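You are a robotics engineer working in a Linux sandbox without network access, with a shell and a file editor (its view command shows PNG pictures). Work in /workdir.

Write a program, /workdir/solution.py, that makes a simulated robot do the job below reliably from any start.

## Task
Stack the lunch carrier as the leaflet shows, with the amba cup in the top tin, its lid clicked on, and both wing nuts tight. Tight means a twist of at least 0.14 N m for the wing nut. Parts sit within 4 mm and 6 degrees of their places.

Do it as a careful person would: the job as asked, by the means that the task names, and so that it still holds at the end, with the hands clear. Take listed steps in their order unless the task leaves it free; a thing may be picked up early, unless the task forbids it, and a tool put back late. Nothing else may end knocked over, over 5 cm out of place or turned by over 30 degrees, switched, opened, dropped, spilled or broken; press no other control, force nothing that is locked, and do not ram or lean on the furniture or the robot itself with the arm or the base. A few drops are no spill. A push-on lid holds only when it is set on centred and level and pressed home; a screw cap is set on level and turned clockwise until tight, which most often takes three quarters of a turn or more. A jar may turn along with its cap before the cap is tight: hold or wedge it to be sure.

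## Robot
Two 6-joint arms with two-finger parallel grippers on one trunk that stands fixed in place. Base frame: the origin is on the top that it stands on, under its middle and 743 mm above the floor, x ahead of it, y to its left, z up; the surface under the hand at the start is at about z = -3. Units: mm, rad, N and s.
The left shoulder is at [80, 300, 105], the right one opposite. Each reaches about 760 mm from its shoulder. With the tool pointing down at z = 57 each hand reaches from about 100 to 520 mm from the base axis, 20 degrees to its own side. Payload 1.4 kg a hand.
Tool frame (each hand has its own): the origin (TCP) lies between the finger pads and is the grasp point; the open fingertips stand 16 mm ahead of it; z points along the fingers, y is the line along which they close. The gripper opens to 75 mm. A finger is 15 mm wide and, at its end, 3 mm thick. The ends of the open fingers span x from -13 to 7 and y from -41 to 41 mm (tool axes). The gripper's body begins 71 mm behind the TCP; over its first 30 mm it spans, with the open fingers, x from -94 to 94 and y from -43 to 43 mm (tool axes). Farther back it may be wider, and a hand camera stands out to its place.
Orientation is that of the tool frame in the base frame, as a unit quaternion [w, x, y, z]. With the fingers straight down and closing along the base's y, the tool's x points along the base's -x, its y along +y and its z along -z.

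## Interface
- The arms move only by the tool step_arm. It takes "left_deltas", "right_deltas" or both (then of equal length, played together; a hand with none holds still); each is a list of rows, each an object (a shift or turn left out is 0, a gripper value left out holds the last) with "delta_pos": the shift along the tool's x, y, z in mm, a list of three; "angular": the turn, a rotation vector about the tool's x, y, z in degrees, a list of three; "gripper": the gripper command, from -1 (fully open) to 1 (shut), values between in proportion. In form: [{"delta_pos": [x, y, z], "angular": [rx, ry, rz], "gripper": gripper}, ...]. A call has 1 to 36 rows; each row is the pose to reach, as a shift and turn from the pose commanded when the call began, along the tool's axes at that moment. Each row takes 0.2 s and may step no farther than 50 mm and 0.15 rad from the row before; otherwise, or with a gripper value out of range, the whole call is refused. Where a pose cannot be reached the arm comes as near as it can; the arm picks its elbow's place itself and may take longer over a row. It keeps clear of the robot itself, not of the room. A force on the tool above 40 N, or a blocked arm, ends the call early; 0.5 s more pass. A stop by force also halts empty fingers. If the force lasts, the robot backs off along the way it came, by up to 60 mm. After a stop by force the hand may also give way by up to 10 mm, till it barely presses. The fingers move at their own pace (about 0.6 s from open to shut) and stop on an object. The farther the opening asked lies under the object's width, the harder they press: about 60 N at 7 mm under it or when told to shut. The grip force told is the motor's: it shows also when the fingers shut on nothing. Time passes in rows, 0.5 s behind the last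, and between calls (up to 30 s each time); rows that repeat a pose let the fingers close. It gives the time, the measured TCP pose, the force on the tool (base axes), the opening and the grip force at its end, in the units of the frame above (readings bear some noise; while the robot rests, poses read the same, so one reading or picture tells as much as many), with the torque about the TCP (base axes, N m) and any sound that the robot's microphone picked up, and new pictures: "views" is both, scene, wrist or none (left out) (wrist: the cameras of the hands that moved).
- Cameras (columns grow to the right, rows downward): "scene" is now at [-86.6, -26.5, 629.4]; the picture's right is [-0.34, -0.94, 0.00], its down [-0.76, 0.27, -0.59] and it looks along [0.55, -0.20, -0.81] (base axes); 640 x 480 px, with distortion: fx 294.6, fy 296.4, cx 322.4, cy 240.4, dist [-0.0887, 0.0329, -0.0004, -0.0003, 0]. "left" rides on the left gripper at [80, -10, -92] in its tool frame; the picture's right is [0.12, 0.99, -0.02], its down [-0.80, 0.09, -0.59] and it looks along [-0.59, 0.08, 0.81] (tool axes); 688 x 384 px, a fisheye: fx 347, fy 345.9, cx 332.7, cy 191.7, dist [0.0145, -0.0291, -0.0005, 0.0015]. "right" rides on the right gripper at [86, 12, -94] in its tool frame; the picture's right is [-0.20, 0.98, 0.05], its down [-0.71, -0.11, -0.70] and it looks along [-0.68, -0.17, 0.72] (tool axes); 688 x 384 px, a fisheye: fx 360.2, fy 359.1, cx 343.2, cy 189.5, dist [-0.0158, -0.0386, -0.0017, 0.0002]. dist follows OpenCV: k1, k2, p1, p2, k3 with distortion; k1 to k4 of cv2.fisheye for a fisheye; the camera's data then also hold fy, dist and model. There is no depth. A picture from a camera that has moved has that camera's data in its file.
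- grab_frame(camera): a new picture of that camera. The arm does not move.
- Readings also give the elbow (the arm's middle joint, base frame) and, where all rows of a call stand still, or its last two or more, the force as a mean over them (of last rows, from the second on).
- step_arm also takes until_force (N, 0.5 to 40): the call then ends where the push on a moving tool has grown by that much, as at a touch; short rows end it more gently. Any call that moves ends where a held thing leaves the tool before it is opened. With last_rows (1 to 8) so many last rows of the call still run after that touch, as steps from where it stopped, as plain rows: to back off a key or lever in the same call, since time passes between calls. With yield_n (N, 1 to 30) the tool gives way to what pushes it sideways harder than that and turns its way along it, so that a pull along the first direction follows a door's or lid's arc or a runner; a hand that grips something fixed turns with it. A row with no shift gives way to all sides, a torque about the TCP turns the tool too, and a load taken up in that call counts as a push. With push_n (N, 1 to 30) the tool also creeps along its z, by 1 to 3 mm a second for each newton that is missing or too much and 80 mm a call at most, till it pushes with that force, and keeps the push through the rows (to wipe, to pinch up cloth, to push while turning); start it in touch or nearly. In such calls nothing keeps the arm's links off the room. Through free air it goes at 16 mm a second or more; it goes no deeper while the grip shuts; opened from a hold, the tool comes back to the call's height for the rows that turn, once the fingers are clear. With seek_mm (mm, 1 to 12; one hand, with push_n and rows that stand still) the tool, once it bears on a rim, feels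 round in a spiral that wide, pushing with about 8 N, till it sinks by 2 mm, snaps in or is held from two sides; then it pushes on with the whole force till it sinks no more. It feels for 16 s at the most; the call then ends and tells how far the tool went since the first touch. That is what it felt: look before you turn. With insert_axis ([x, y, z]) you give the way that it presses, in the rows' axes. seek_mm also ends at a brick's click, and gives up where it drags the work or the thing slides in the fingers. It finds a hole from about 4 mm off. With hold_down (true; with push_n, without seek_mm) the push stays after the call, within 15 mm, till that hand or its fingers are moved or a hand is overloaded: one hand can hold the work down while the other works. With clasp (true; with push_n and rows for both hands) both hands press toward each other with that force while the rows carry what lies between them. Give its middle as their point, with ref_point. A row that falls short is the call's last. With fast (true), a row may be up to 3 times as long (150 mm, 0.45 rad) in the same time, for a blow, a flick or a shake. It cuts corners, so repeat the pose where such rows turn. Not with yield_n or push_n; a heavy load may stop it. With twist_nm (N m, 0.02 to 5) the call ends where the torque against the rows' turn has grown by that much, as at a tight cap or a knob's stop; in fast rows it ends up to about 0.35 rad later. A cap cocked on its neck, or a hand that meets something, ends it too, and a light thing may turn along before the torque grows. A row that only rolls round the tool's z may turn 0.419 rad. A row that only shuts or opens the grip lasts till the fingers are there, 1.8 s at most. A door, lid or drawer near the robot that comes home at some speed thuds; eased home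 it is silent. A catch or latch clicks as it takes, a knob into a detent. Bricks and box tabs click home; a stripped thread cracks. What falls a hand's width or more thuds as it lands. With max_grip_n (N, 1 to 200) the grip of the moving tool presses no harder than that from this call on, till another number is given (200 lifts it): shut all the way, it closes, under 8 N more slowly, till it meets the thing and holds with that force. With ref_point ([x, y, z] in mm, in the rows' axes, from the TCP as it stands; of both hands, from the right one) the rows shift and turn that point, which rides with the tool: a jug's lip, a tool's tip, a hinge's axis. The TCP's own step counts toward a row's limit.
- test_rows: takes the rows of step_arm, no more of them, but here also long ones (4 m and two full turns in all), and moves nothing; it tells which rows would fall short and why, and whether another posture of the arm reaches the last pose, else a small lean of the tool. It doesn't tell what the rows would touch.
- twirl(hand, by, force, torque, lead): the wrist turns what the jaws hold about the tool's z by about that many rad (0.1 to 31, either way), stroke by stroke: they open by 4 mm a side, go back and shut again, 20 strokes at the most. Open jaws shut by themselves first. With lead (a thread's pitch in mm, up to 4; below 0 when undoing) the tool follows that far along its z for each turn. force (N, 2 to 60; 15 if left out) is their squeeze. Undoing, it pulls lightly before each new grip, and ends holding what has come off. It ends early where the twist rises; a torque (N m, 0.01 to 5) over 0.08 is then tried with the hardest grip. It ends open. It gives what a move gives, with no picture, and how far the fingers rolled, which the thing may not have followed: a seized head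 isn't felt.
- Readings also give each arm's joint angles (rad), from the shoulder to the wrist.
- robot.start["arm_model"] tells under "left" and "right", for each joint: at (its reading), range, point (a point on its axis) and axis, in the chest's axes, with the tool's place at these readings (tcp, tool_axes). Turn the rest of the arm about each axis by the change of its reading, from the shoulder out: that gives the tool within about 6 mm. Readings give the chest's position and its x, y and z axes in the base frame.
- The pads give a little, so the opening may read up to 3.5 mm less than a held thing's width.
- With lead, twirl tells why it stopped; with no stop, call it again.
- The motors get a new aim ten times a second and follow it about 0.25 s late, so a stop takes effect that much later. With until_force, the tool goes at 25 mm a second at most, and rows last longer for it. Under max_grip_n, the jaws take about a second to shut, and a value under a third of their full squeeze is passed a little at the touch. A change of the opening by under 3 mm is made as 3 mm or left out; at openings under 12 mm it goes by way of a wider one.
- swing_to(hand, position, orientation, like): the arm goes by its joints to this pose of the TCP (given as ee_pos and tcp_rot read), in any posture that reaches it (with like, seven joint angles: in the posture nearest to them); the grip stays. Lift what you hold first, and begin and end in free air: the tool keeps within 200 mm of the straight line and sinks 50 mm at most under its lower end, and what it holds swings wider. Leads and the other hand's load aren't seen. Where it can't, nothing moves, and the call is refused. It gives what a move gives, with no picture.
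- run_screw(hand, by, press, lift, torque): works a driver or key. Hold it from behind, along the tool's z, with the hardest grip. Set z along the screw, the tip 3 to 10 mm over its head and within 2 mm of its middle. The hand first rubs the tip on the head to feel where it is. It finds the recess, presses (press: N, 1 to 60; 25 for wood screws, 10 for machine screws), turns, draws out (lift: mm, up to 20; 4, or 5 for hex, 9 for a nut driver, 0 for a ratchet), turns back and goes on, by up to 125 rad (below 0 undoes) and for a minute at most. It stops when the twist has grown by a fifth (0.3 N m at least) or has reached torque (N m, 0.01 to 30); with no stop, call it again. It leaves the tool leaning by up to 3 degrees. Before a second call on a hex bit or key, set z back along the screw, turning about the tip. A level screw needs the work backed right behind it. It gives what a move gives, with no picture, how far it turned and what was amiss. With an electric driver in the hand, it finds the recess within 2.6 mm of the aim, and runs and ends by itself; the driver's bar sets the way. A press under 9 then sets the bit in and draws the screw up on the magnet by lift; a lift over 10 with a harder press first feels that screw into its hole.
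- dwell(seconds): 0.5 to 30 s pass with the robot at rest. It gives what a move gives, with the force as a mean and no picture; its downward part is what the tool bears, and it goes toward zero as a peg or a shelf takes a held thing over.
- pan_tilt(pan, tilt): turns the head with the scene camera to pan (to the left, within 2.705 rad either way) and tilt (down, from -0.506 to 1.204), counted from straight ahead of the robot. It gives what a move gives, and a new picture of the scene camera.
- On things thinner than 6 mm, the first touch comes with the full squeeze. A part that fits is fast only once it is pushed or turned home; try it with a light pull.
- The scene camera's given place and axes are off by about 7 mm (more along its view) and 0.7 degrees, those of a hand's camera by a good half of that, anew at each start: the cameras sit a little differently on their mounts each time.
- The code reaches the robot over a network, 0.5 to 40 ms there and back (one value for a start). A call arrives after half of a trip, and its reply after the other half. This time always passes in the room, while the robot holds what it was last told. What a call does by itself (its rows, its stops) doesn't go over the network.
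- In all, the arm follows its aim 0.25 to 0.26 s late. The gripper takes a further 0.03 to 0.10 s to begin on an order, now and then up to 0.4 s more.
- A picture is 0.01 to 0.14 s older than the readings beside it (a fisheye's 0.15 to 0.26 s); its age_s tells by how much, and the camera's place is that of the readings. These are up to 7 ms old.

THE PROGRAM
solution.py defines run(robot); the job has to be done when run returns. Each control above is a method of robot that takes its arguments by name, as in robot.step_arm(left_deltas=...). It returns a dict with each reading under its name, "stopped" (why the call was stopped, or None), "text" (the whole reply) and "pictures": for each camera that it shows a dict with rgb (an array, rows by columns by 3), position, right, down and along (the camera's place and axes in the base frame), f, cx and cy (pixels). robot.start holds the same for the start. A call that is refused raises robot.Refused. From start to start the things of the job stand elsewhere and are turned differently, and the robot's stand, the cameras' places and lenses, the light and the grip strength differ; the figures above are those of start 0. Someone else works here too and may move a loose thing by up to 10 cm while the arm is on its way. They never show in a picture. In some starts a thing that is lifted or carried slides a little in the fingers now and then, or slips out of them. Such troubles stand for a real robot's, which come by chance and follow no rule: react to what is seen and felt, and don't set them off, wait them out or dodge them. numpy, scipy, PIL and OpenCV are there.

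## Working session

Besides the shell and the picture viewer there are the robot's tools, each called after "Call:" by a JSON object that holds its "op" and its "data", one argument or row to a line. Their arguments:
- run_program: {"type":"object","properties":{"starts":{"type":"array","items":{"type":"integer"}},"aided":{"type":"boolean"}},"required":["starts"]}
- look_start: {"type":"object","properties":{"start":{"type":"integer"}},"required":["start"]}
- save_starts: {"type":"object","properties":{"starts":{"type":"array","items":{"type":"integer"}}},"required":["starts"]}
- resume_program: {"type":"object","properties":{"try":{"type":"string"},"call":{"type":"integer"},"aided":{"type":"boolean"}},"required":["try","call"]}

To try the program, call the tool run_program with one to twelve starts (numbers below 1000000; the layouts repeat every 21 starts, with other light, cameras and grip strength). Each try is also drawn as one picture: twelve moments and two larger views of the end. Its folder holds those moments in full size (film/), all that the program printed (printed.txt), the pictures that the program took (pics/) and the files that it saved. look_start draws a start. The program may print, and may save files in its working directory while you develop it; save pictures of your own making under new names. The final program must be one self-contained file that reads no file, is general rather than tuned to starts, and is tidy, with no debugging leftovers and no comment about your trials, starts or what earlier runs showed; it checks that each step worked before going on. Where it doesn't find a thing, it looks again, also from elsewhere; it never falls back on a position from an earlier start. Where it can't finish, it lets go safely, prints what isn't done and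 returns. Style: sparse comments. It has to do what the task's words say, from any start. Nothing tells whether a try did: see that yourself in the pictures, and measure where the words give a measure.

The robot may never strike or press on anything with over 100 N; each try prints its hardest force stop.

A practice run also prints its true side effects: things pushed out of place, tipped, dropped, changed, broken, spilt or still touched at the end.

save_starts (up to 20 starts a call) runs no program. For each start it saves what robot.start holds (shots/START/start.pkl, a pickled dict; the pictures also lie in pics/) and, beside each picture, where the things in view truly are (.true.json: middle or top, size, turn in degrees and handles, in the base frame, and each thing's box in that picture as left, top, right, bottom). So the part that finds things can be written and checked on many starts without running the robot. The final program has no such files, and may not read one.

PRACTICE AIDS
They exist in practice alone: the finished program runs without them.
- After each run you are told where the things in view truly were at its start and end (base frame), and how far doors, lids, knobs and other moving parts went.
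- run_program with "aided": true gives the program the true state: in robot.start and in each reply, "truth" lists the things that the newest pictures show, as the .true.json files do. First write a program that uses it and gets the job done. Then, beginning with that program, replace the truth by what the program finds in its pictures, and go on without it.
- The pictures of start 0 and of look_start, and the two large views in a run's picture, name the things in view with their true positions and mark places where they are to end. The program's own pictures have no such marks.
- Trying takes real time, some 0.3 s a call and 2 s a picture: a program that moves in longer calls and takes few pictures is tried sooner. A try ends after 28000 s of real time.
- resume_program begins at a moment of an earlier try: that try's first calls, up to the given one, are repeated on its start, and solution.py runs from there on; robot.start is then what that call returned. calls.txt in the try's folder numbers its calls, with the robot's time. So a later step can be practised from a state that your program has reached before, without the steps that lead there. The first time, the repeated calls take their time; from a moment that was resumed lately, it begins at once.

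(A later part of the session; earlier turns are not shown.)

View /workdir/m1.png

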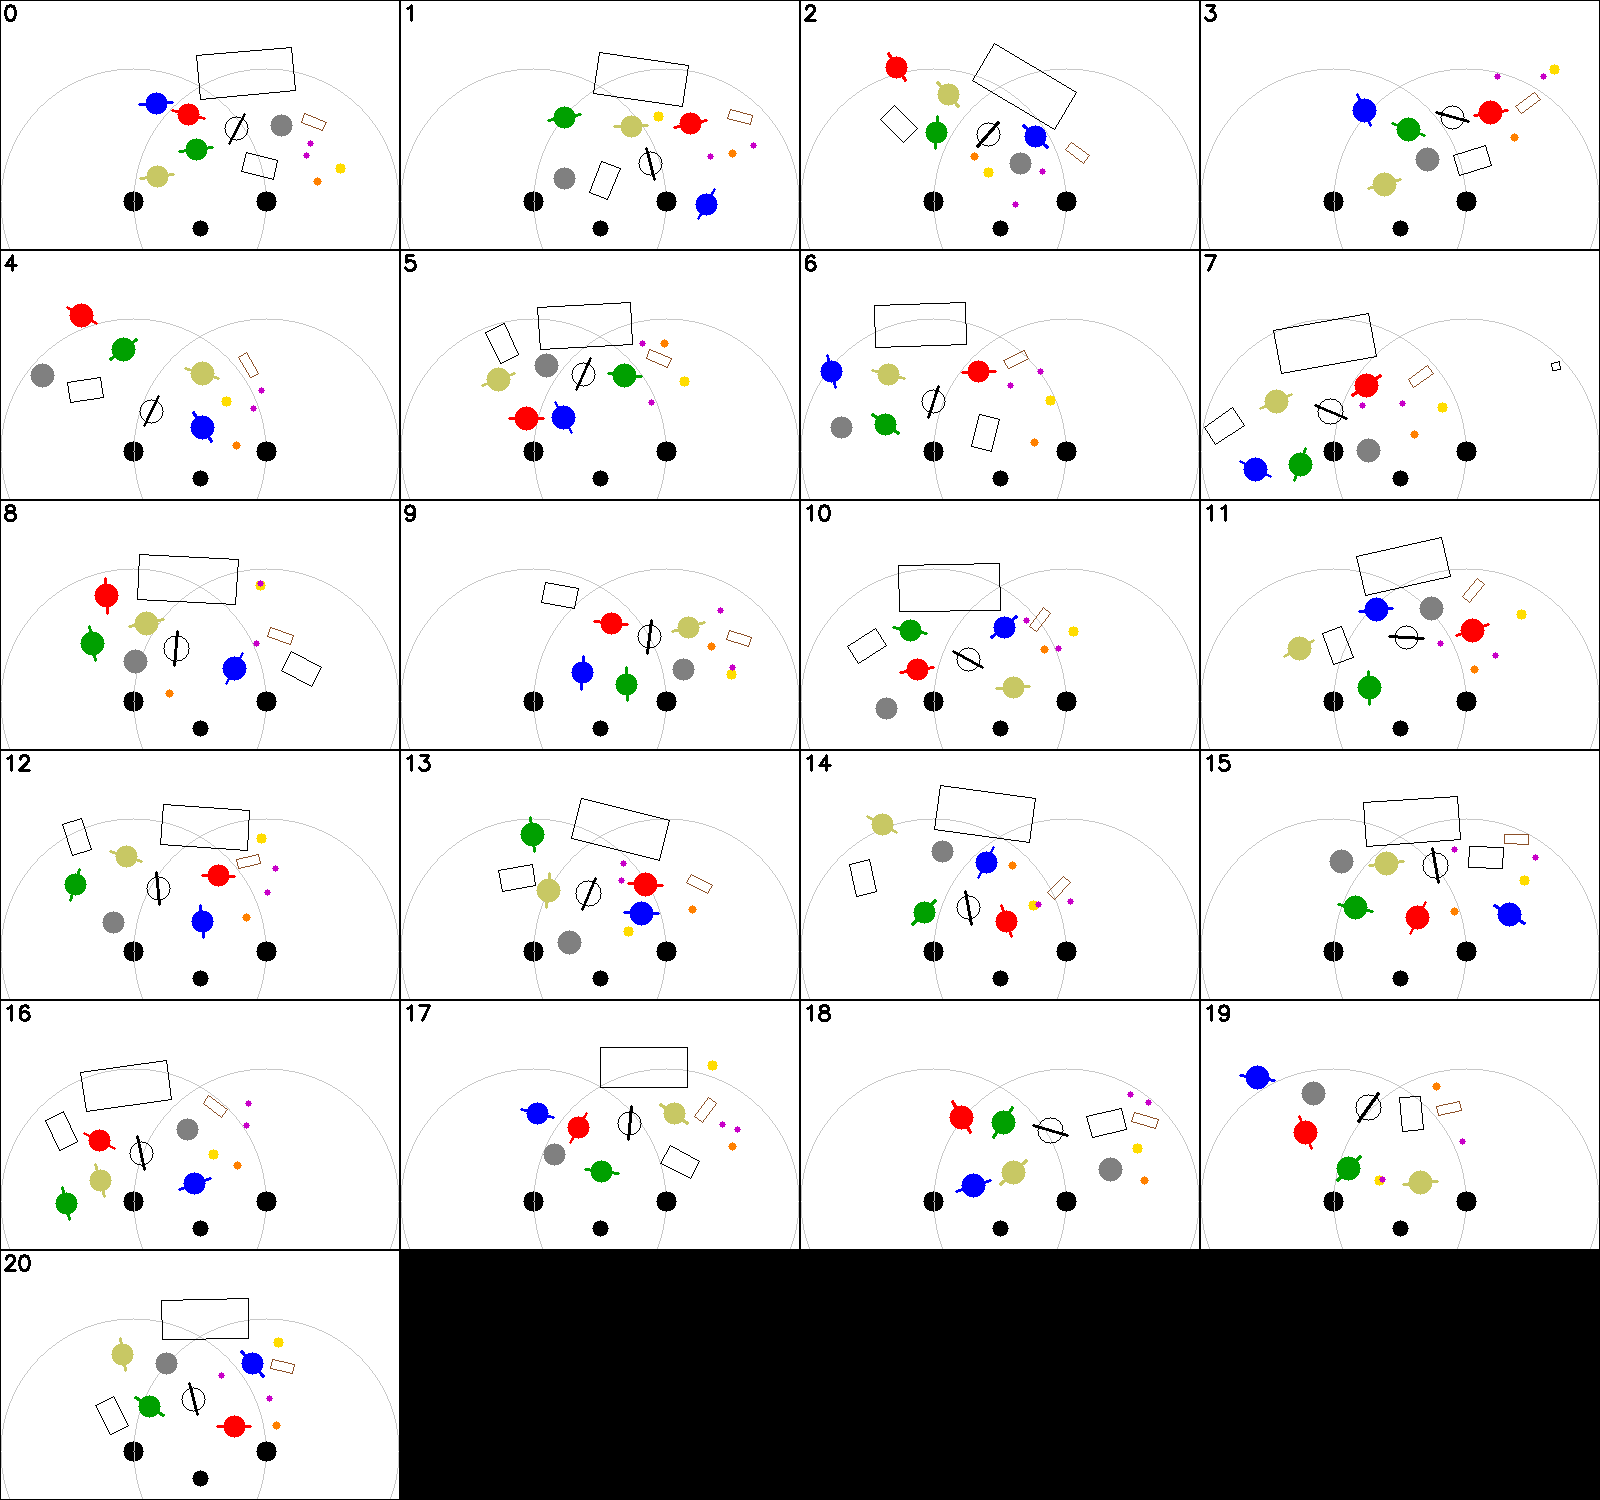

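```bash
mkdir -p /workdir/dev; cd /workdir; cat > solution.py <<'E'
import numpy as np, pickle, time, os, sys
from scipy.spatial.transform import Rotation as Rot
def Rq(q): return Rot.from_quat([q[1],q[2],q[3],q[0]]).as_matrix()
def qR(R):
    x,y,z,w=Rot.from_matrix(R).as_quat(); return [w,x,y,z]
DOWN=np.diag([-1.,1,-1])
def Rz(d): return Rot.from_euler('z',d,degrees=True).as_matrix()
def Ry(d): return Rot.from_euler('y',d,degrees=True).as_matrix()
def run(robot):
    print(os.getcwd(), os.listdir('.'), sys.version, os.cpu_count(), [a for a in dir(robot) if a[0]!='_'])
    log=[]
    cmd={h:(np.array(robot.start[h+'_ee_pos']),Rq(robot.start[h+'_tcp_rot'])) for h in('left','right')}
    def go(h,p,R,views='wrist',g=None):
        p0,R0=cmd[h]; p=np.array(p,float)
        d=R0.T@(p-p0); w=Rot.from_matrix(R0.T@R).as_rotvec()
        n=int(max(np.linalg.norm(d)/30,np.linalg.norm(w)/.12))+1
        rows=[dict(delta_pos=list(d*(i+1)/n),angular=list(np.degrees(w)*(i+1)/n)) for i in range(n)]
        rows+= [rows[-1]]*2
        if g is not None: rows=[dict(r,gripper=g) for r in rows]
        t=time.time()
        r=robot.step_arm(**{h+'_deltas':rows},views=views)
        cmd[h]=(p,R)
        print('GO',h,p,'real',round(time.time()-t,2),'err',np.round(np.array(r[h+'_ee_pos'])-p,1),np.round(Rot.from_matrix(Rq(r[h+'_tcp_rot'])@R.T).as_rotvec(degrees=True),2),r['stopped'])
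        log.append(r); return r
    go('right',[397,-293,300],DOWN,'none')
    r=go('right',[480,-200,300],Ry(-25)@DOWN,'both'); print(r['text']); print([k for k in r])
    r=go('right',[500,-280,280],Ry(-35)@DOWN)
    r=go('right',[400,-330,280],DOWN)
    r=go('right',[400,-370,80],DOWN)
    r=go('right',[300,-490,80],DOWN)
    r=go('right',[270,-481,35],DOWN)
    r=go('right',[320,-497,35],DOWN)
    r=go('right',[418,-512,80],DOWN)
    r=go('right',[210,-634,40],Rz(-60)@DOWN)
    r=go('right',[149,-530,60],Rz(-60)@DOWN)
    r=go('right',[221,-268,90],DOWN)
    r=go('right',[221,-268,90],DOWN,g=1)
    r=go('left',[400,200,100],DOWN,'none')
    r=go('left',[502,197,90],DOWN)
    r=go('left',[294,18,90],Rz(-45)@DOWN)
    r=go('left',[190,170,90],Rz(-45)@DOWN)
    print(robot.test_rows(left_deltas=[dict(delta_pos=[-700,0,0])])['text'])
    r=robot.pan_tilt(pan=0,tilt=1.0); print(r['text'])
    r=robot.grab_frame(camera='left'); print(r['text'], [k for k in r])
    pickle.dump(log,open('log.pkl','wb'))
E
```

```text
(no output)
```

Call:
{"op": "run_program", "data": {
  "starts": [0],
  "aided": true
}}

```text
start 0: the program ran to its end; ended at 32 s after 20 calls; force stops 1, the hardest at 44 N; side effects: tiffin lid is still touched; picture: runs/003_start0/film.png
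truly, at the start (base frame, mm): carrier frame middle [389.0, -166.0, 101.0], turned -27.0 degrees; red stew tin middle [453.0, 50.0, 19.0], turned -103.0 degrees; green dolma tin middle [294.0, 18.0, 19.0], turned -83.0 degrees; blue rice tin middle [502.0, 197.0, 19.0], turned 94.0 degrees; cream salad tin middle [173.0, 193.0, 19.0], turned -84.0 degrees; amba cup middle [149.0, -530.0, 10.0], turned -32.0 degrees; steel carrier lid middle [401.0, -368.0, 11.0], turned 169.0 degrees; carrier handle middle [221.0, -268.0, 21.0], turned -104.0 degrees; yellow cup lid middle [210.0, -634.0, 2.0], turned -6.0 degrees; wing nut middle [268.0, -481.0, 3.0], turned 62.0 degrees; wing nut middle [320.0, -497.0, 3.0], turned -64.0 degrees; peg block middle [418.0, -512.0, 18.0], turned -112.0 degrees; lunch carrier leaflet middle [637.0, -207.0, 132.0], turned -85.0 degrees
truly, at the end (base frame, mm): carrier frame middle [416.0, -156.0, 101.0], turned 6.0 degrees; red stew tin middle [453.0, 50.0, 19.0], turned -103.0 degrees; green dolma tin middle [294.0, 18.0, 19.0], turned -83.0 degrees; blue rice tin middle [502.0, 197.0, 19.0], turned 94.0 degrees; cream salad tin middle [173.0, 193.0, 19.0], turned -84.0 degrees; amba cup middle [97.0, -448.0, 10.0], turned -14.0 degrees; steel carrier lid middle [170.0, -457.0, 11.0], turned 147.0 degrees; carrier handle middle [221.0, -268.0, 21.0], turned -104.0 degrees; yellow cup lid middle [157.0, -672.0, 2.0], turned 28.0 degrees; wing nut middle [242.0, -495.0, 3.0], turned 45.0 degrees; wing nut middle [207.0, -406.0, 3.0], turned 108.0 degrees; peg block middle [453.0, -517.0, 18.0], turned -103.0 degrees
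', 'pictures']
GO right [ 500. -280.  280.] real 1.36 err [   0.5   -2.1 -153.8] [ 0.24  1.9  -1.13] None
GO right [ 400. -330.  280.] real 1.52 err [  -2.9    1.5 -145.3] [ 0.11 -0.34 -0.57] None
GO right [ 400. -370.   80.] real 2.01 err [ -8.4  19.5 -55.1] [ 0.11  0.34 -0.92] stopped in row 9 (right hand): the force on the tool passed its limit at 44 N (the readings are from after the stop); the commanded pose is now the measured one
GO right [ 300. -490.   80.] real 2.44 err [ -4.9  22.7 -53.5] [ 0.11  0.46 -1.26] None
GO right [ 270. -481.   35.] real 1.95 err [ 18.4  15.2 -17.3] [-3.56 -5.28 -0.46] None
GO right [ 320. -497.   35.] real 1.76 err [-24.1  29.  -14.9] [-0.46  3.21 -1.6 ] None
GO right [ 418. -512.   80.] real 2.03 err [-21.8  12.8 -55. ] [-1.72  1.95 -1.03] None
GO right [ 210. -634.   40.] real 3.4 err [  4.4  11.2 -16.1] [-4.63 -1.83  0.77] None
GO right [ 149. -530.   60.] real 2.48 err [  7.5 -28.9 -36. ] [-12.13  -2.41  -0.15] None
GO right [ 221. -268.   90.] real 1.75 err [ -50.6 -203.9  -66.5] [ -6.59  -4.59 -45.09] None
GO right [ 221. -268.   90.] real 2.21 err [ -55.1 -193.8  -63.5] [ -4.94  -3.17 -44.57] None
GO left [400. 200. 100.] real 1.63 err [-6.4  1.3  1.5] [-0.57  0.46 -0.69] None
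GO left [502. 197.  90.] real 1.69 err [-20.4  -6.2   3.3] [-1.49 -3.78  0.23] None
GO left [294.  18.  90.] real 3.29 err [-33.2   1.3  -5. ] [0.33 1.1  0.59] None
GO left [190. 170.  90.] real 3.18 err [-31.4  -4.7   1.4] [-0.87 -0.01  0.08] None
left hand would fall short: row 1 (row 1: joint 4 at its end (1 is at the shoulder); short by 435.0 mm and 0.0 rad; no clear posture reaches the last pose from here)
t: 31.8
left_ee_pos: [158.6, 165.3, 91.4]
left_tcp_rot: [0.003, 0.382, 0.924, -0.007]
left_contact_force: [0.6, -2.3, 1.0]
left_moment: [-0.02, 0.02, 0.02]
left_finger_gap: 74.9
left_grasp_force: 0.1
left_joint angles: [0.899, -0.241, 0.0, 2.168, 1.203, 1.56, 0.115]
left_elbow: [33.1, 334.0, 360.9]
right_ee_pos: [165.8, -461.5, 26.5]
right_tcp_rot: [0.027, 0.379, 0.924, -0.042]
right_contact_force: [0.9, -2.6, 14.9]
right_moment: [-0.01, 0.01, -0.03]
right_finger_gap: 24.5
right_grasp_force: 60.1
right_joint angles: [-0.92, -0.145, 0.0, 2.351, 0.846, 1.616, -0.143]
right_elbow: [49.0, -285.1, 366.0]
chest position: [0.0, -0.1, 105.1]
chest axes: [[1.0, 0.0, 0.0001], [0.0, 1.0, -0.0002], [-0.0001, 0.0002, 1.0]]
head pan, tilt: [-0.002, 0.998]
stops so far: 1, the hardest at 44 N
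taken ['stopped', 'text', 'taken', 'truth', 'pictures']
```

```bash
cd /workdir; ls -R runs/003_start0 | head -80; head -c 4000 runs/003_start0/printed.txt; cat runs/003_start0/calls.txt | cut -c1-250
```

```text
runs/003_start0:
calls.txt
film
film.png
log.pkl
pics
printed.txt
solution.py

runs/003_start0/film:
00_0s.png
01_3s.png
02_3s.png
03_9s.png
04_15s.png
05_15s.png
06_21s.png
07_21s.png
08_28s.png
09_32s.png
10_32s.png
11_32s.png

runs/003_start0/pics:
000_left.json
000_left.png
000_right.json
000_right.png
000_scene.json
000_scene.png
002_right.json
002_right.png
002_scene.json
002_scene.png
003_right.json
003_right.png
004_right.json
004_right.png
005_right.json
005_right.png
007_right.json
007_right.png
008_right.json
008_right.png
009_right.json
009_right.png
010_right.json
010_right.png
012_right.json
012_right.png
013_right.json
013_right.png
014_right.json
014_right.png
016_right.json
016_right.png
018_left.json
018_left.png
019_left.json
019_left.png
021_left.json
021_left.png
023_scene.json
023_scene.png
024_left.json
024_left.png
/workdir/runs/003_start0 ['.link', 'solution.py', 'printed.txt', 'pics'] 3.13.15 (main, Aug  5 2026, 12:25:43) [GCC 15.3.0] 2 ['Refused', 'start']
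GO right [ 397. -293.  300.] real 0.52 err [  -1.1    0.3 -151.6] [ 0.8   0.34 -0.23] None
GO right [ 480. -200.  300.] real 2.24 err [  -2.8   -2.7 -152.2] [0.51 2.16 0.35] None
t: 2.9
left_ee_pos: [397.7, 292.7, 113.8]
left_tcp_rot: [-0.003, -0.001, 1.0, -0.007]
left_contact_force: [0.3, 0.1, 0.0]
left_mean force: [0.2, 0.1, 0.23]
left_moment: [0.01, -0.01, 0.0]
left_finger_gap: 74.9
left_grasp_force: 0.0
left_joint angles: [0.012, 0.435, 0.0, 1.339, 1.374, 1.557, 0.014]
left_elbow: [191.0, 298.0, 345.2]
right_ee_pos: [477.2, -202.7, 147.8]
right_tcp_rot: [0.198, -0.002, 0.98, 0.005]
right_contact_force: [5.7, 0.5, 2.4]
right_mean force: [5.48, 0.65, 2.91]
right_moment: [0.05, 0.02, 0.09]
right_finger_gap: 74.9
right_grasp_force: 0.1
right_joint angles: [0.239, 0.421, 0.0, 1.229, 1.103, 1.651, 0.218]
right_elbow: [183.9, -270.1, 346.2]
right joints allow a turn about the tool's z of: [1.745, -2.269]
chest position: [0.0, -0.1, 105.1]
chest axes: [[1.0, 0.0, 0.0], [0.0, 1.0, 0.0], [0.0, 0.0, 1.0]]
head pan, tilt: [-0.346, 0.941]
['stopped', 'text', 't', 'left_ee_pos', 'left_tcp_rot', 'left_contact_force', 'left_mean force', 'left_moment', 'left_finger_gap', 'left_grasp_force', 'left_joint angles', 'left_elbow', 'right_ee_pos', 'right_tcp_rot', 'right_contact_force', 'right_mean force', 'right_moment', 'right_finger_gap', 'right_grasp_force', 'right_joint angles', 'right_elbow', "right joints allow a turn about the tool's z of", 'chest position', 'chest axes', 'head pan, tilt', 'truth', 'pictures']
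GO right [ 500. -280.  280.] real 1.36 err [   0.5   -2.1 -153.8] [ 0.24  1.9  -1.13] None
GO right [ 400. -330.  280.] real 1.52 err [  -2.9    1.5 -145.3] [ 0.11 -0.34 -0.57] None
GO right [ 400. -370.   80.] real 2.01 err [ -8.4  19.5 -55.1] [ 0.11  0.34 -0.92] stopped in row 9 (right hand): the force on the tool passed its limit at 44 N (the readings are from after the stop); the commanded pose is now the measured one
GO right [ 300. -490.   80.] real 2.44 err [ -4.9  22.7 -53.5] [ 0.11  0.46 -1.26] None
GO right [ 270. -481.   35.] real 1.95 err [ 18.4  15.2 -17.3] [-3.56 -5.28 -0.46] None
GO right [ 320. -497.   35.] real 1.76 err [-24.1  29.  -14.9] [-0.46  3.21 -1.6 ] None
GO right [ 418. -512.   80.] real 2.03 err [-21.8  12.8 -55. ] [-1.72  1.95 -1.03] None
GO right [ 210. -634.   40.] real 3.4 err [  4.4  11.2 -16.1] [-4.63 -1.83  0.77] None
GO right [ 149. -530.   60.] real 2.48 err [  7.5 -28.9 -36. ] [-12.13  -2.41  -0.15] None
GO right [ 221. -268.   90.] real 1.75 err [ -50.6 -203.9  -66.5] [ -6.59  -4.59 -45.09] None
GO right [ 221. -268.   90.] real 2.21 err [ -55.1 -193.8  -63.5] [ -4.94  -3.17 -44.57] None
GO left [400. 200. 100.] real 1.63 err [-6.4  1.3  1.5] [-0.57  0.46 -0.69] None
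GO left [502. 197.  90.] real 1.69 err [-20.4  -6.2   3.3] [-1.49 -3.78  0.23] None
GO left [294.  18.  90.] real 3.29 err [-33.2   1.3  -5. ] [0.33 1.1  0.59] None
GO left [190. 170.  90.] real 3.18 err [-31.4  -4.7   1.4] [-0.87 -0.01  0.08] None
left hand would fall short: row 1 (row 1: joint 4 at its end (1 is at the shoulder); short by 435.0 mm and 0.0 rad; no clear posture reaches the last pose from here)
t: 31.8
left_ee_pos: [158.6, 165.3, 91.4]
left_tcp_rot: [0.003, 0.382, 0.924, -0.007]
left_contact_force: [0.6, -2.3, 1.0]
left_moment: [-0.02, 0.02, 0.02]
left_finger_gap: 74.9
left_grasp_force: 0.1
left_joint angles: [0.899, -0.241, 0.0, 2.168, 1.203, 1.56, 0.115]
left_elbow: [33.1, 334.0, 360.9]
right_ee_pos: [165.8, -461.5, 26.5]
right_tcp_rot: [0.027, 0.379, 0.924, -0.042]
right_contact_force: [0.9, -2.6, 14.9]
right_moment: [-0.01, 0.01, -0.03]
right_finger_gap: 24.5
right_grasp_force: 60.1
right_joint angles: [-0.92, -0.145, 0.0, 2.351, 0.846, 1.616, -0.143]
right_elbow: [49.0, -285.1, 366.0]
chest position: [0.0, -0.1, 105.1]
chest axes: [[1.0, 0.0, 0.0001], [0.0, 1.0, -0.1 0.9 s step_arm
2 2.9 s step_arm
3 4.4 s step_arm
4 6.5 s step_arm
5 8.7 s step_arm
6 10.8 s step_arm
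7 12.2 s step_arm
8 13.5 s step_arm
9 15.2 s step_arm
10 17.9 s step_arm
11 19.9 s step_arm
12 21.0 s step_arm
13 22.5 s step_arm
14 24.2 s step_arm
15 25.3 s step_arm
16 28.3 s step_arm
17 30.6 s step_arm
18 30.6 s test_rows
19 31.8 s pan_tilt
20 31.8 s grab_frame
```

View /workdir/runs/003_start0/film.png

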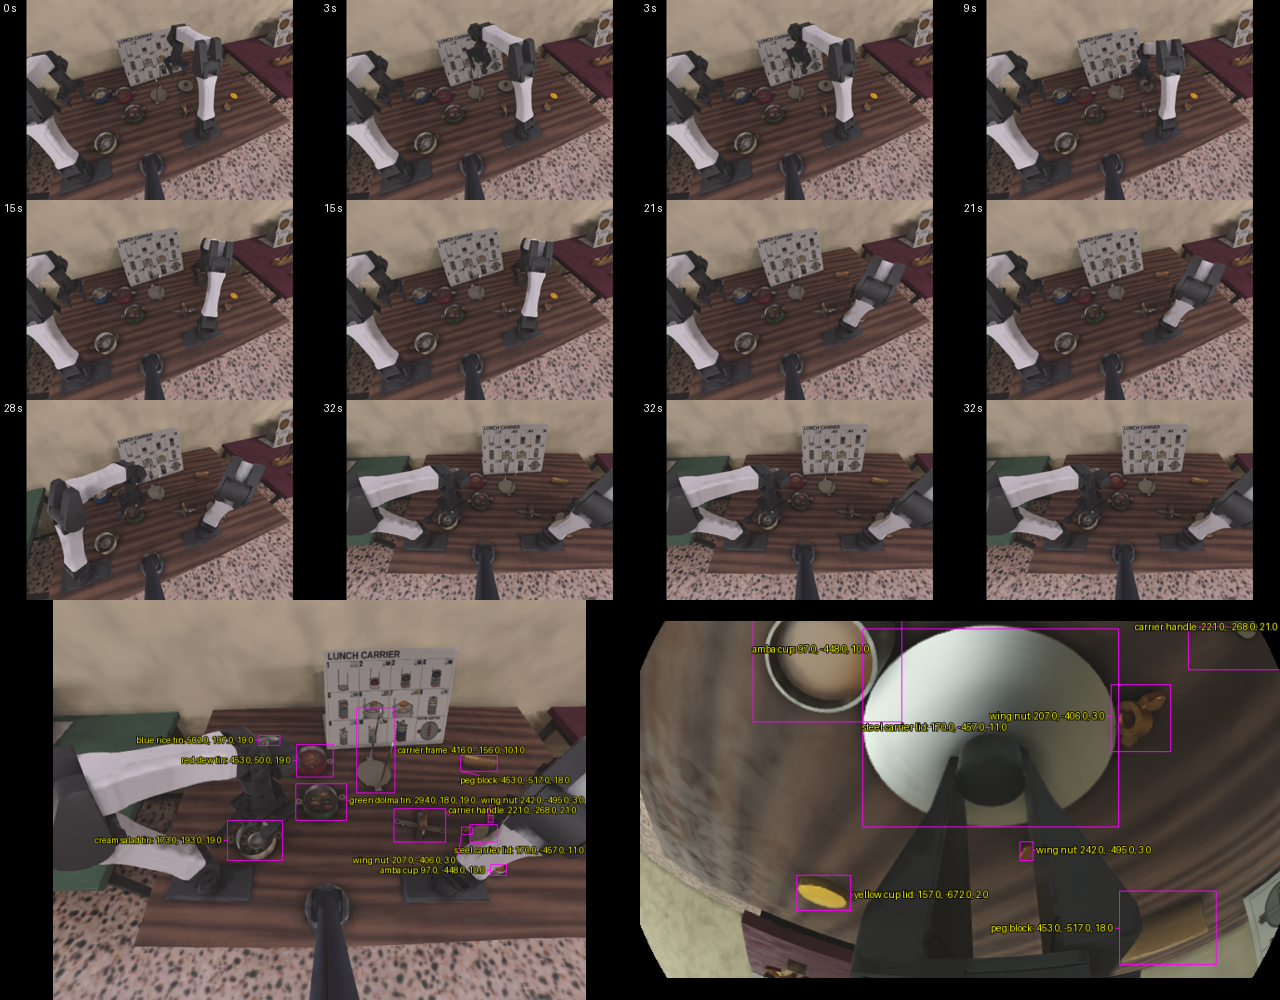

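```bash
cd /workdir; cat > dev/mont.py <<'E'
import sys,cv2,numpy as np
def mont(ims,cols,out,scale=1.0):
    ims=[cv2.resize(i,None,fx=scale,fy=scale,interpolation=cv2.INTER_CUBIC if scale>1 else cv2.INTER_AREA) for i in ims]
    h=max(i.shape[0] for i in ims);w=max(i.shape[1] for i in ims)
    M=np.zeros((h*((len(ims)+cols-1)//cols),w*cols,3),np.uint8)
    for k,i in enumerate(ims): M[k//cols*h:k//cols*h+i.shape[0],k%cols*w:k%cols*w+i.shape[1]]=i
    cv2.imwrite(out,M)
if __name__=='__main__':
    cols=int(sys.argv[1]);scale=float(sys.argv[2]);ims=[]
    for f in sys.argv[3:]:
        i=cv2.imread(f)
        if 'scene' not in f and i.shape[1]==688: i=i[::-1,::-1].copy()
        cv2.putText(i,f.split('/')[-1][:-4],(4,14),0,.5,(0,255,255),1);ims.append(i)
    mont(ims,cols,'/workdir/m1.png',scale)
E
python3 dev/mont.py 2 1.4 runs/003_start0/pics/{002_right,003_right,004_right,008_right,009_right,010_right,018_left,021_left}.png
```

```text
(no output)
```

View /workdir/m1.png

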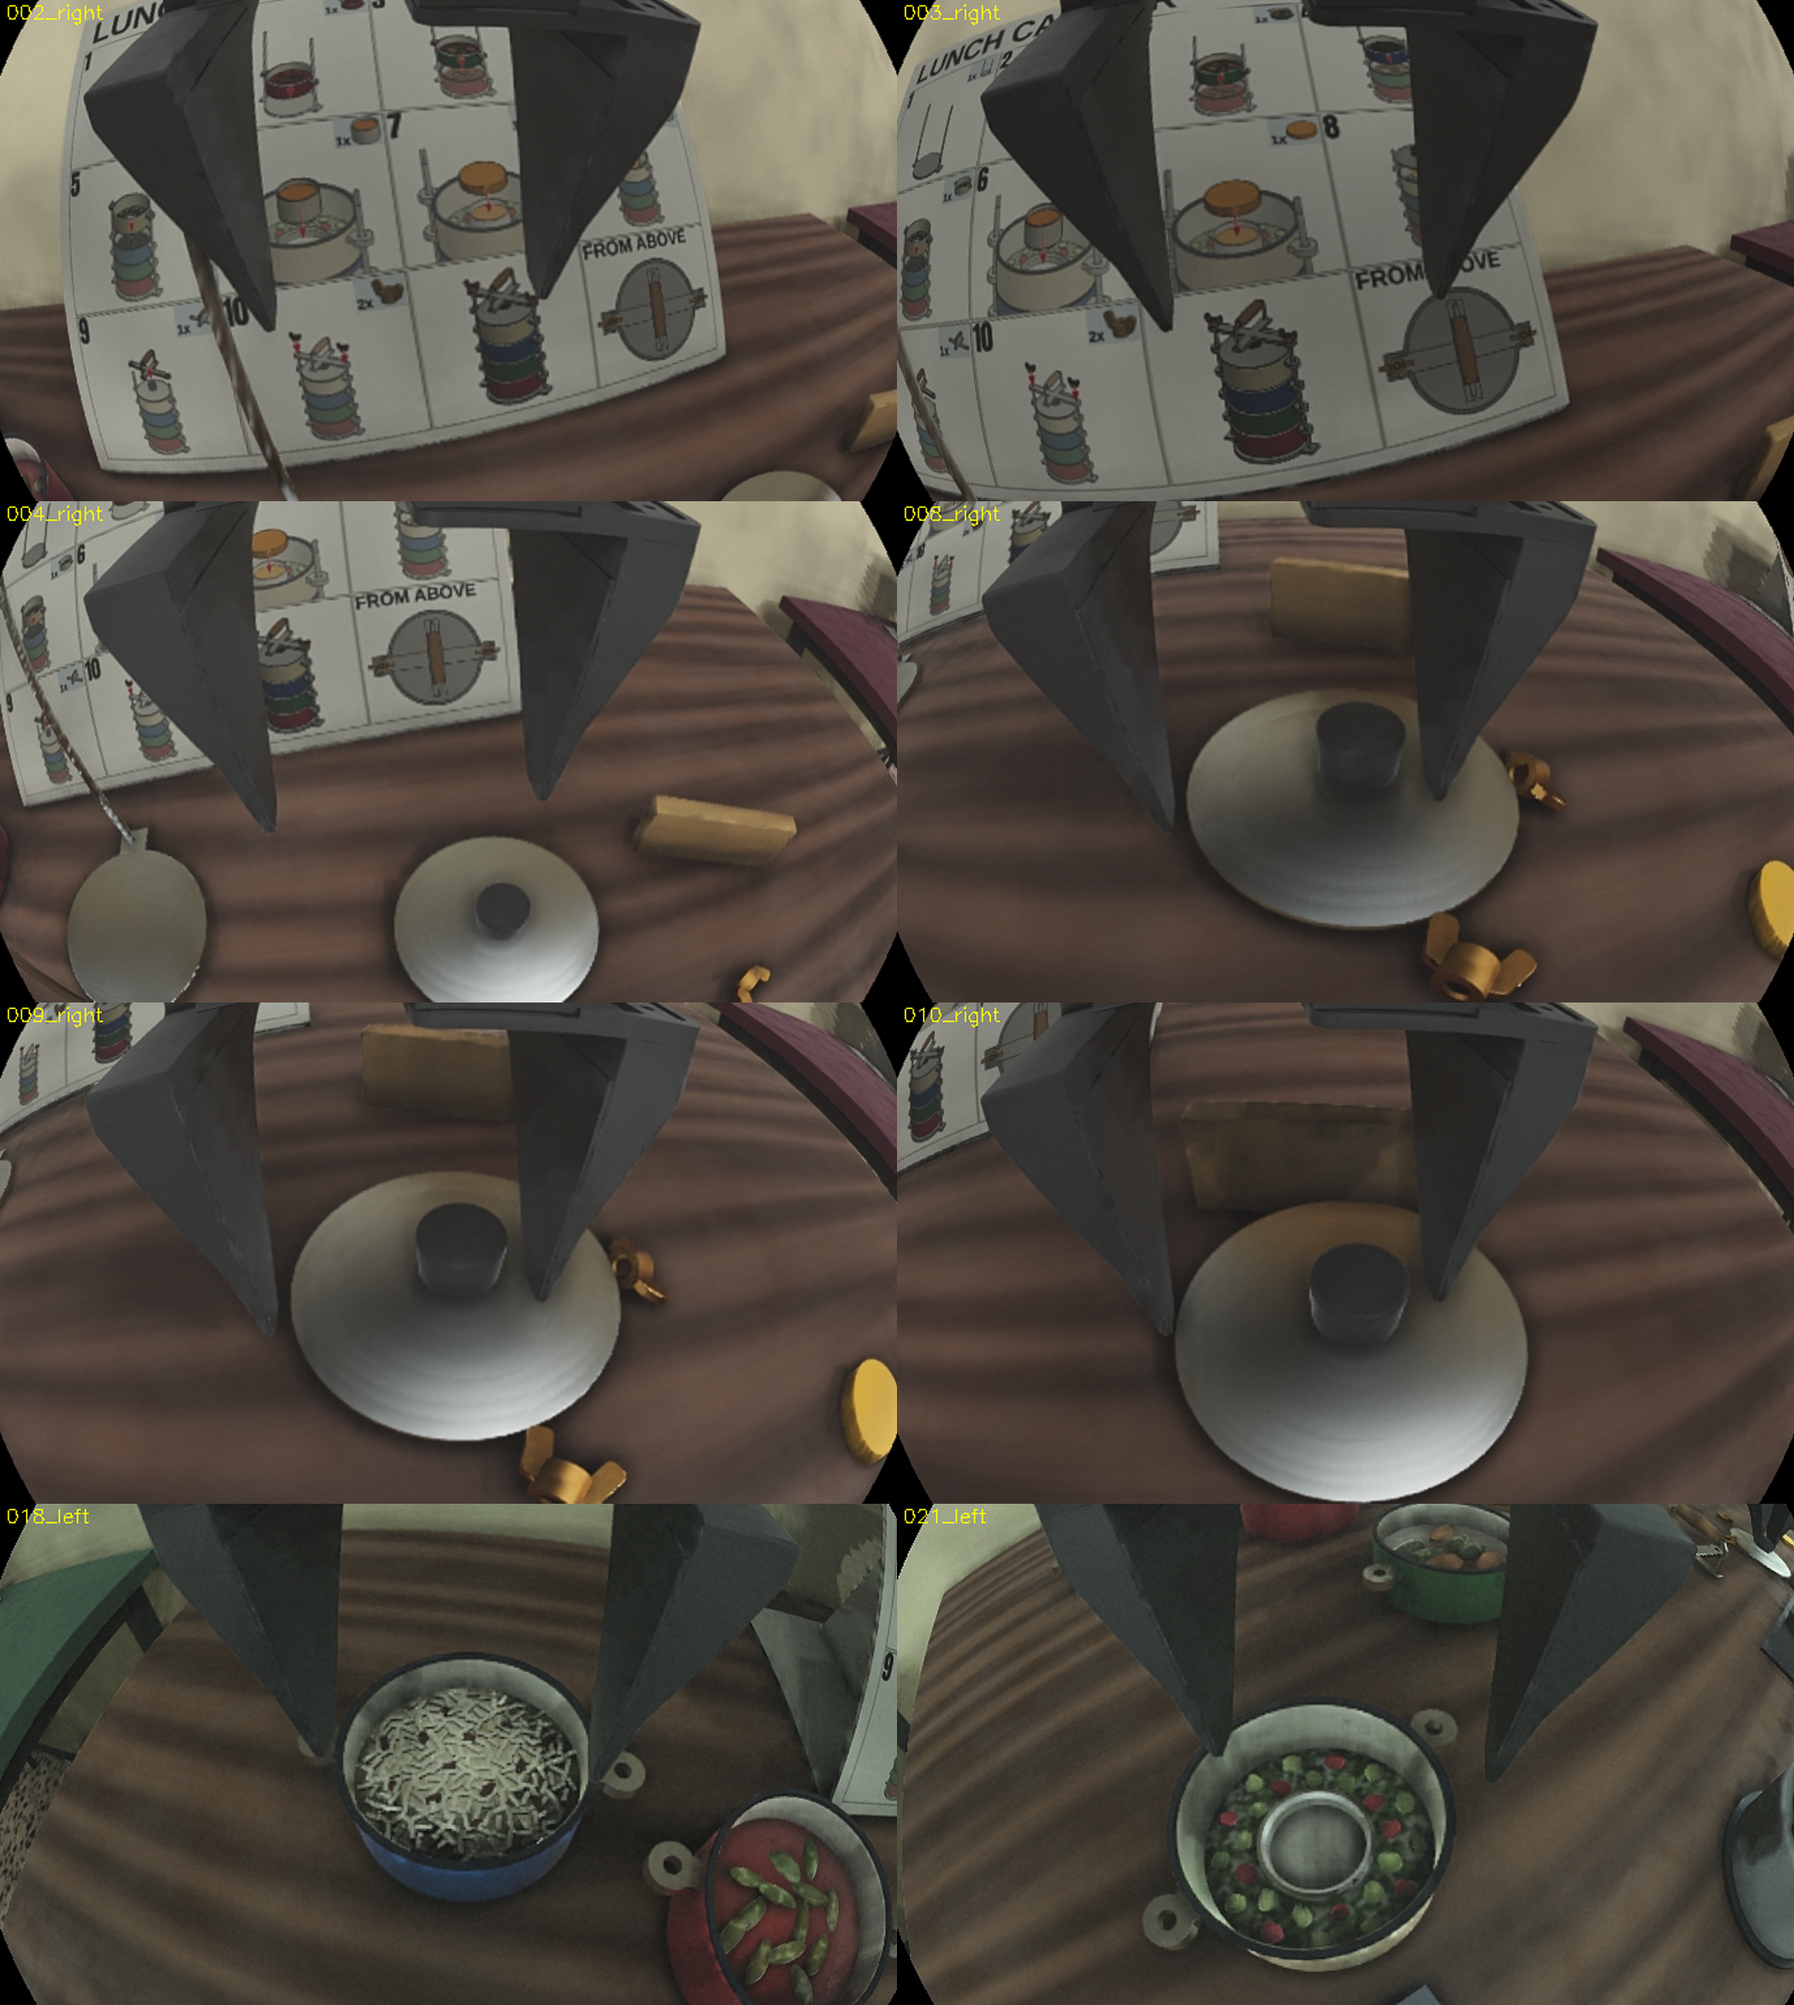

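```bash
cd /workdir; which gcc g++ cc clang tcc as ld rustc go; python3 - <<'E'
import pkgutil,sys
print(sys.version, sorted(m.name for m in pkgutil.iter_modules() if 'site-packages' in str(getattr(m.module_finder,'path',''))))
import numpy as np,time,cv2
a=np.random.rand(20000,288).astype('f4');b=np.random.rand(288,32).astype('f4')
for _ in range(2):
    t=time.time()
    for i in range(20): a@b
    print(20*2*20000*288*32/(time.time()-t)/1e9,'GF')
a=np.random.rand(2000,2000).astype('f4');t=time.time();a@a;print(16/(time.time()-t))
print(hasattr(cv2,'dnn'),hasattr(cv2,'ml'))
E
lscpu | grep -E "Model name|Flags" | cut -c1-1500; df -h /workdir /tmp | cat
```

```text
3.13.15 (main, Aug  5 2026, 12:25:43) [GCC 15.3.0] ['OpenGL', 'PIL', 'absl', 'etils', 'fsspec', 'glfw', 'importlib_resources', 'mujoco', 'numpy', 'scipy', 'typing_extensions', 'zipp']
167.6739135662698 GF
185.60012322539987 GF
406.98924744224973
True True
Filesystem      Size  Used Avail Use% Mounted on
/dev/vda        252G  1.5G   80G   2% /
/dev/vda        252G  1.5G   80G   2% /which: no gcc in (/usr/local/sbin:/usr/local/bin:/usr/sbin:/usr/bin:/sbin:/bin)
which: no g++ in (/usr/local/sbin:/usr/local/bin:/usr/sbin:/usr/bin:/sbin:/bin)
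which: no cc in (/usr/local/sbin:/usr/local/bin:/usr/sbin:/usr/bin:/sbin:/bin)
which: no clang in (/usr/local/sbin:/usr/local/bin:/usr/sbin:/usr/bin:/sbin:/bin)
which: no tcc in (/usr/local/sbin:/usr/local/bin:/usr/sbin:/usr/bin:/sbin:/bin)
which: no as in (/usr/local/sbin:/usr/local/bin:/usr/sbin:/usr/bin:/sbin:/bin)
which: no ld in (/usr/local/sbin:/usr/local/bin:/usr/sbin:/usr/bin:/sbin:/bin)
which: no rustc in (/usr/local/sbin:/usr/local/bin:/usr/sbin:/usr/bin:/sbin:/bin)
which: no go in (/usr/local/sbin:/usr/local/bin:/usr/sbin:/usr/bin:/sbin:/bin)
bash: lscpu: command not found
```

```bash
cd /workdir; python3 - <<'E'
import pickle,numpy as np
from scipy.spatial.transform import Rotation as Rot
np.set_printoptions(precision=2,suppress=True,linewidth=150)
for s in (0,3,4):
  d=pickle.load(open(f'shots/{s}/start.pkl','rb'))
  for h in('left','right'):
    m=d['arm_model'][h]
    P=np.array(m['point']);A=np.array(m['axis']);at=np.array(m['at'])
    ref=np.array([0,0,0,np.pi/2,np.pi/2,np.pi/2,0])
    R=np.eye(3);t=np.zeros(3);out=[]
    for i in range(7):
        out.append((R@P[i]+t,R@A[i]))
        Ri=Rot.from_rotvec(A[i]*(ref[i]-at[i])).as_matrix()
        t=t+R@(P[i]-Ri@P[i]);R=R@Ri
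    if s==0:
        for o in out: print(o)
    print(s,h,R@m['tcp']+t,(R@np.array(m['tool_axes']).T).ravel(),d['chest position'])
    Rt=Rot.from_quat(np.roll(d[h+'_tcp_rot'],-1)).as_matrix();p=d['pictures'][h]
    print('  cam',Rt.T@(p['position']-d[h+'_ee_pos']),Rt.T@p['along'],Rt.T@p['right'],p['f'],p['cx'],p['cy'],p['dist'])
E
```

```text
(array([ 60. , 300. , -40.9]), array([ 0.,  0., -1.]))
(array([ 80.  , 299.92,   0.  ]), array([0., 1., 0.]))
(array([ 80.  , 299.92,   0.  ]), array([0., 0., 0.]))
(array([ 79.99, 299.98, 264.02]), array([0., 1., 0.]))
(array([325.03, 300.  , 324.09]), array([ 0.,  1., -0.]))
(array([364.46, 299.93, 250.01]), array([ 1., -0., -0.]))
(array([324.96, 299.99, 214.78]), array([-0., -0.,  1.]))
0 left [280.94 299.99  83.71] [-1.  0.  0.  0.  1.  0.  0.  0. -1.] [0.0, -0.1, 105.1]
  cam [ 79.59 -10.28 -92.29] [-0.59  0.08  0.8 ] [ 0.12  0.99 -0.01] 347.0 332.7 191.7 [ 0.01 -0.03 -0.    0.  ]
(array([  60. , -300. ,  -40.9]), array([0., 0., 1.]))
(array([  80., -300.,    0.]), array([-0.,  1.,  0.]))
(array([  80., -300.,    0.]), array([0., 0., 0.]))
(array([  80.01, -299.93,  264.01]), array([-0.,  1.,  0.]))
(array([ 324.93, -299.93,  324.03]), array([-0.,  1., -0.]))
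(array([ 364.43, -300.01,  250.11]), array([-1., -0., -0.]))
(array([ 324.97, -300.02,  214.72]), array([ 0., -0., -1.]))
0 right [ 280.98 -299.99   83.75] [-1. -0.  0. -0.  1. -0. -0. -0. -1.] [0.0, -0.1, 105.1]
  cam [ 87.    12.69 -93.19] [-0.68 -0.17  0.72] [-0.19  0.98  0.05] 360.2 343.2 189.5 [-0.02 -0.04 -0.    0.  ]
3 left [280.94 300.04  83.74] [-1. -0.  0.  0.  1. -0. -0. -0. -1.] [0.0, -0.0, 105.1]
  cam [ 76.36 -15.3  -95.29] [-0.6   0.16  0.78] [0.3  0.95 0.04] 370.9 343.7 203.5 [ 0.01 -0.05  0.    0.  ]
3 right [ 281.01 -300.     83.72] [-1. -0.  0. -0.  1. -0. -0. -0. -1.] [0.0, -0.0, 105.1]
  cam [ 86.43  21.07 -96.57] [-0.63 -0.16  0.76] [-0.25  0.97 -0.01] 376.0 358.2 197.2 [ 0.01 -0.05  0.    0.  ]
4 left [281.   300.03  83.77] [-1.  0.  0.  0.  1.  0. -0.  0. -1.] [0.0, -0.1, 105.1]
  cam [ 83.95 -17.72 -92.98] [-0.69  0.2   0.7 ] [ 0.17  0.98 -0.1 ] 346.0 352.9 187.7 [ 0.   -0.04  0.    0.  ]
4 right [ 280.99 -299.95   83.72] [-1. -0. -0. -0.  1.  0.  0. -0. -1.] [0.0, -0.1, 105.1]
  cam [ 87.11  13.22 -93.53] [-0.63 -0.1   0.77] [-0.17  0.99 -0.01] 381.8 364.6 203.5 [ 0.   -0.04 -0.    0.  ]
```

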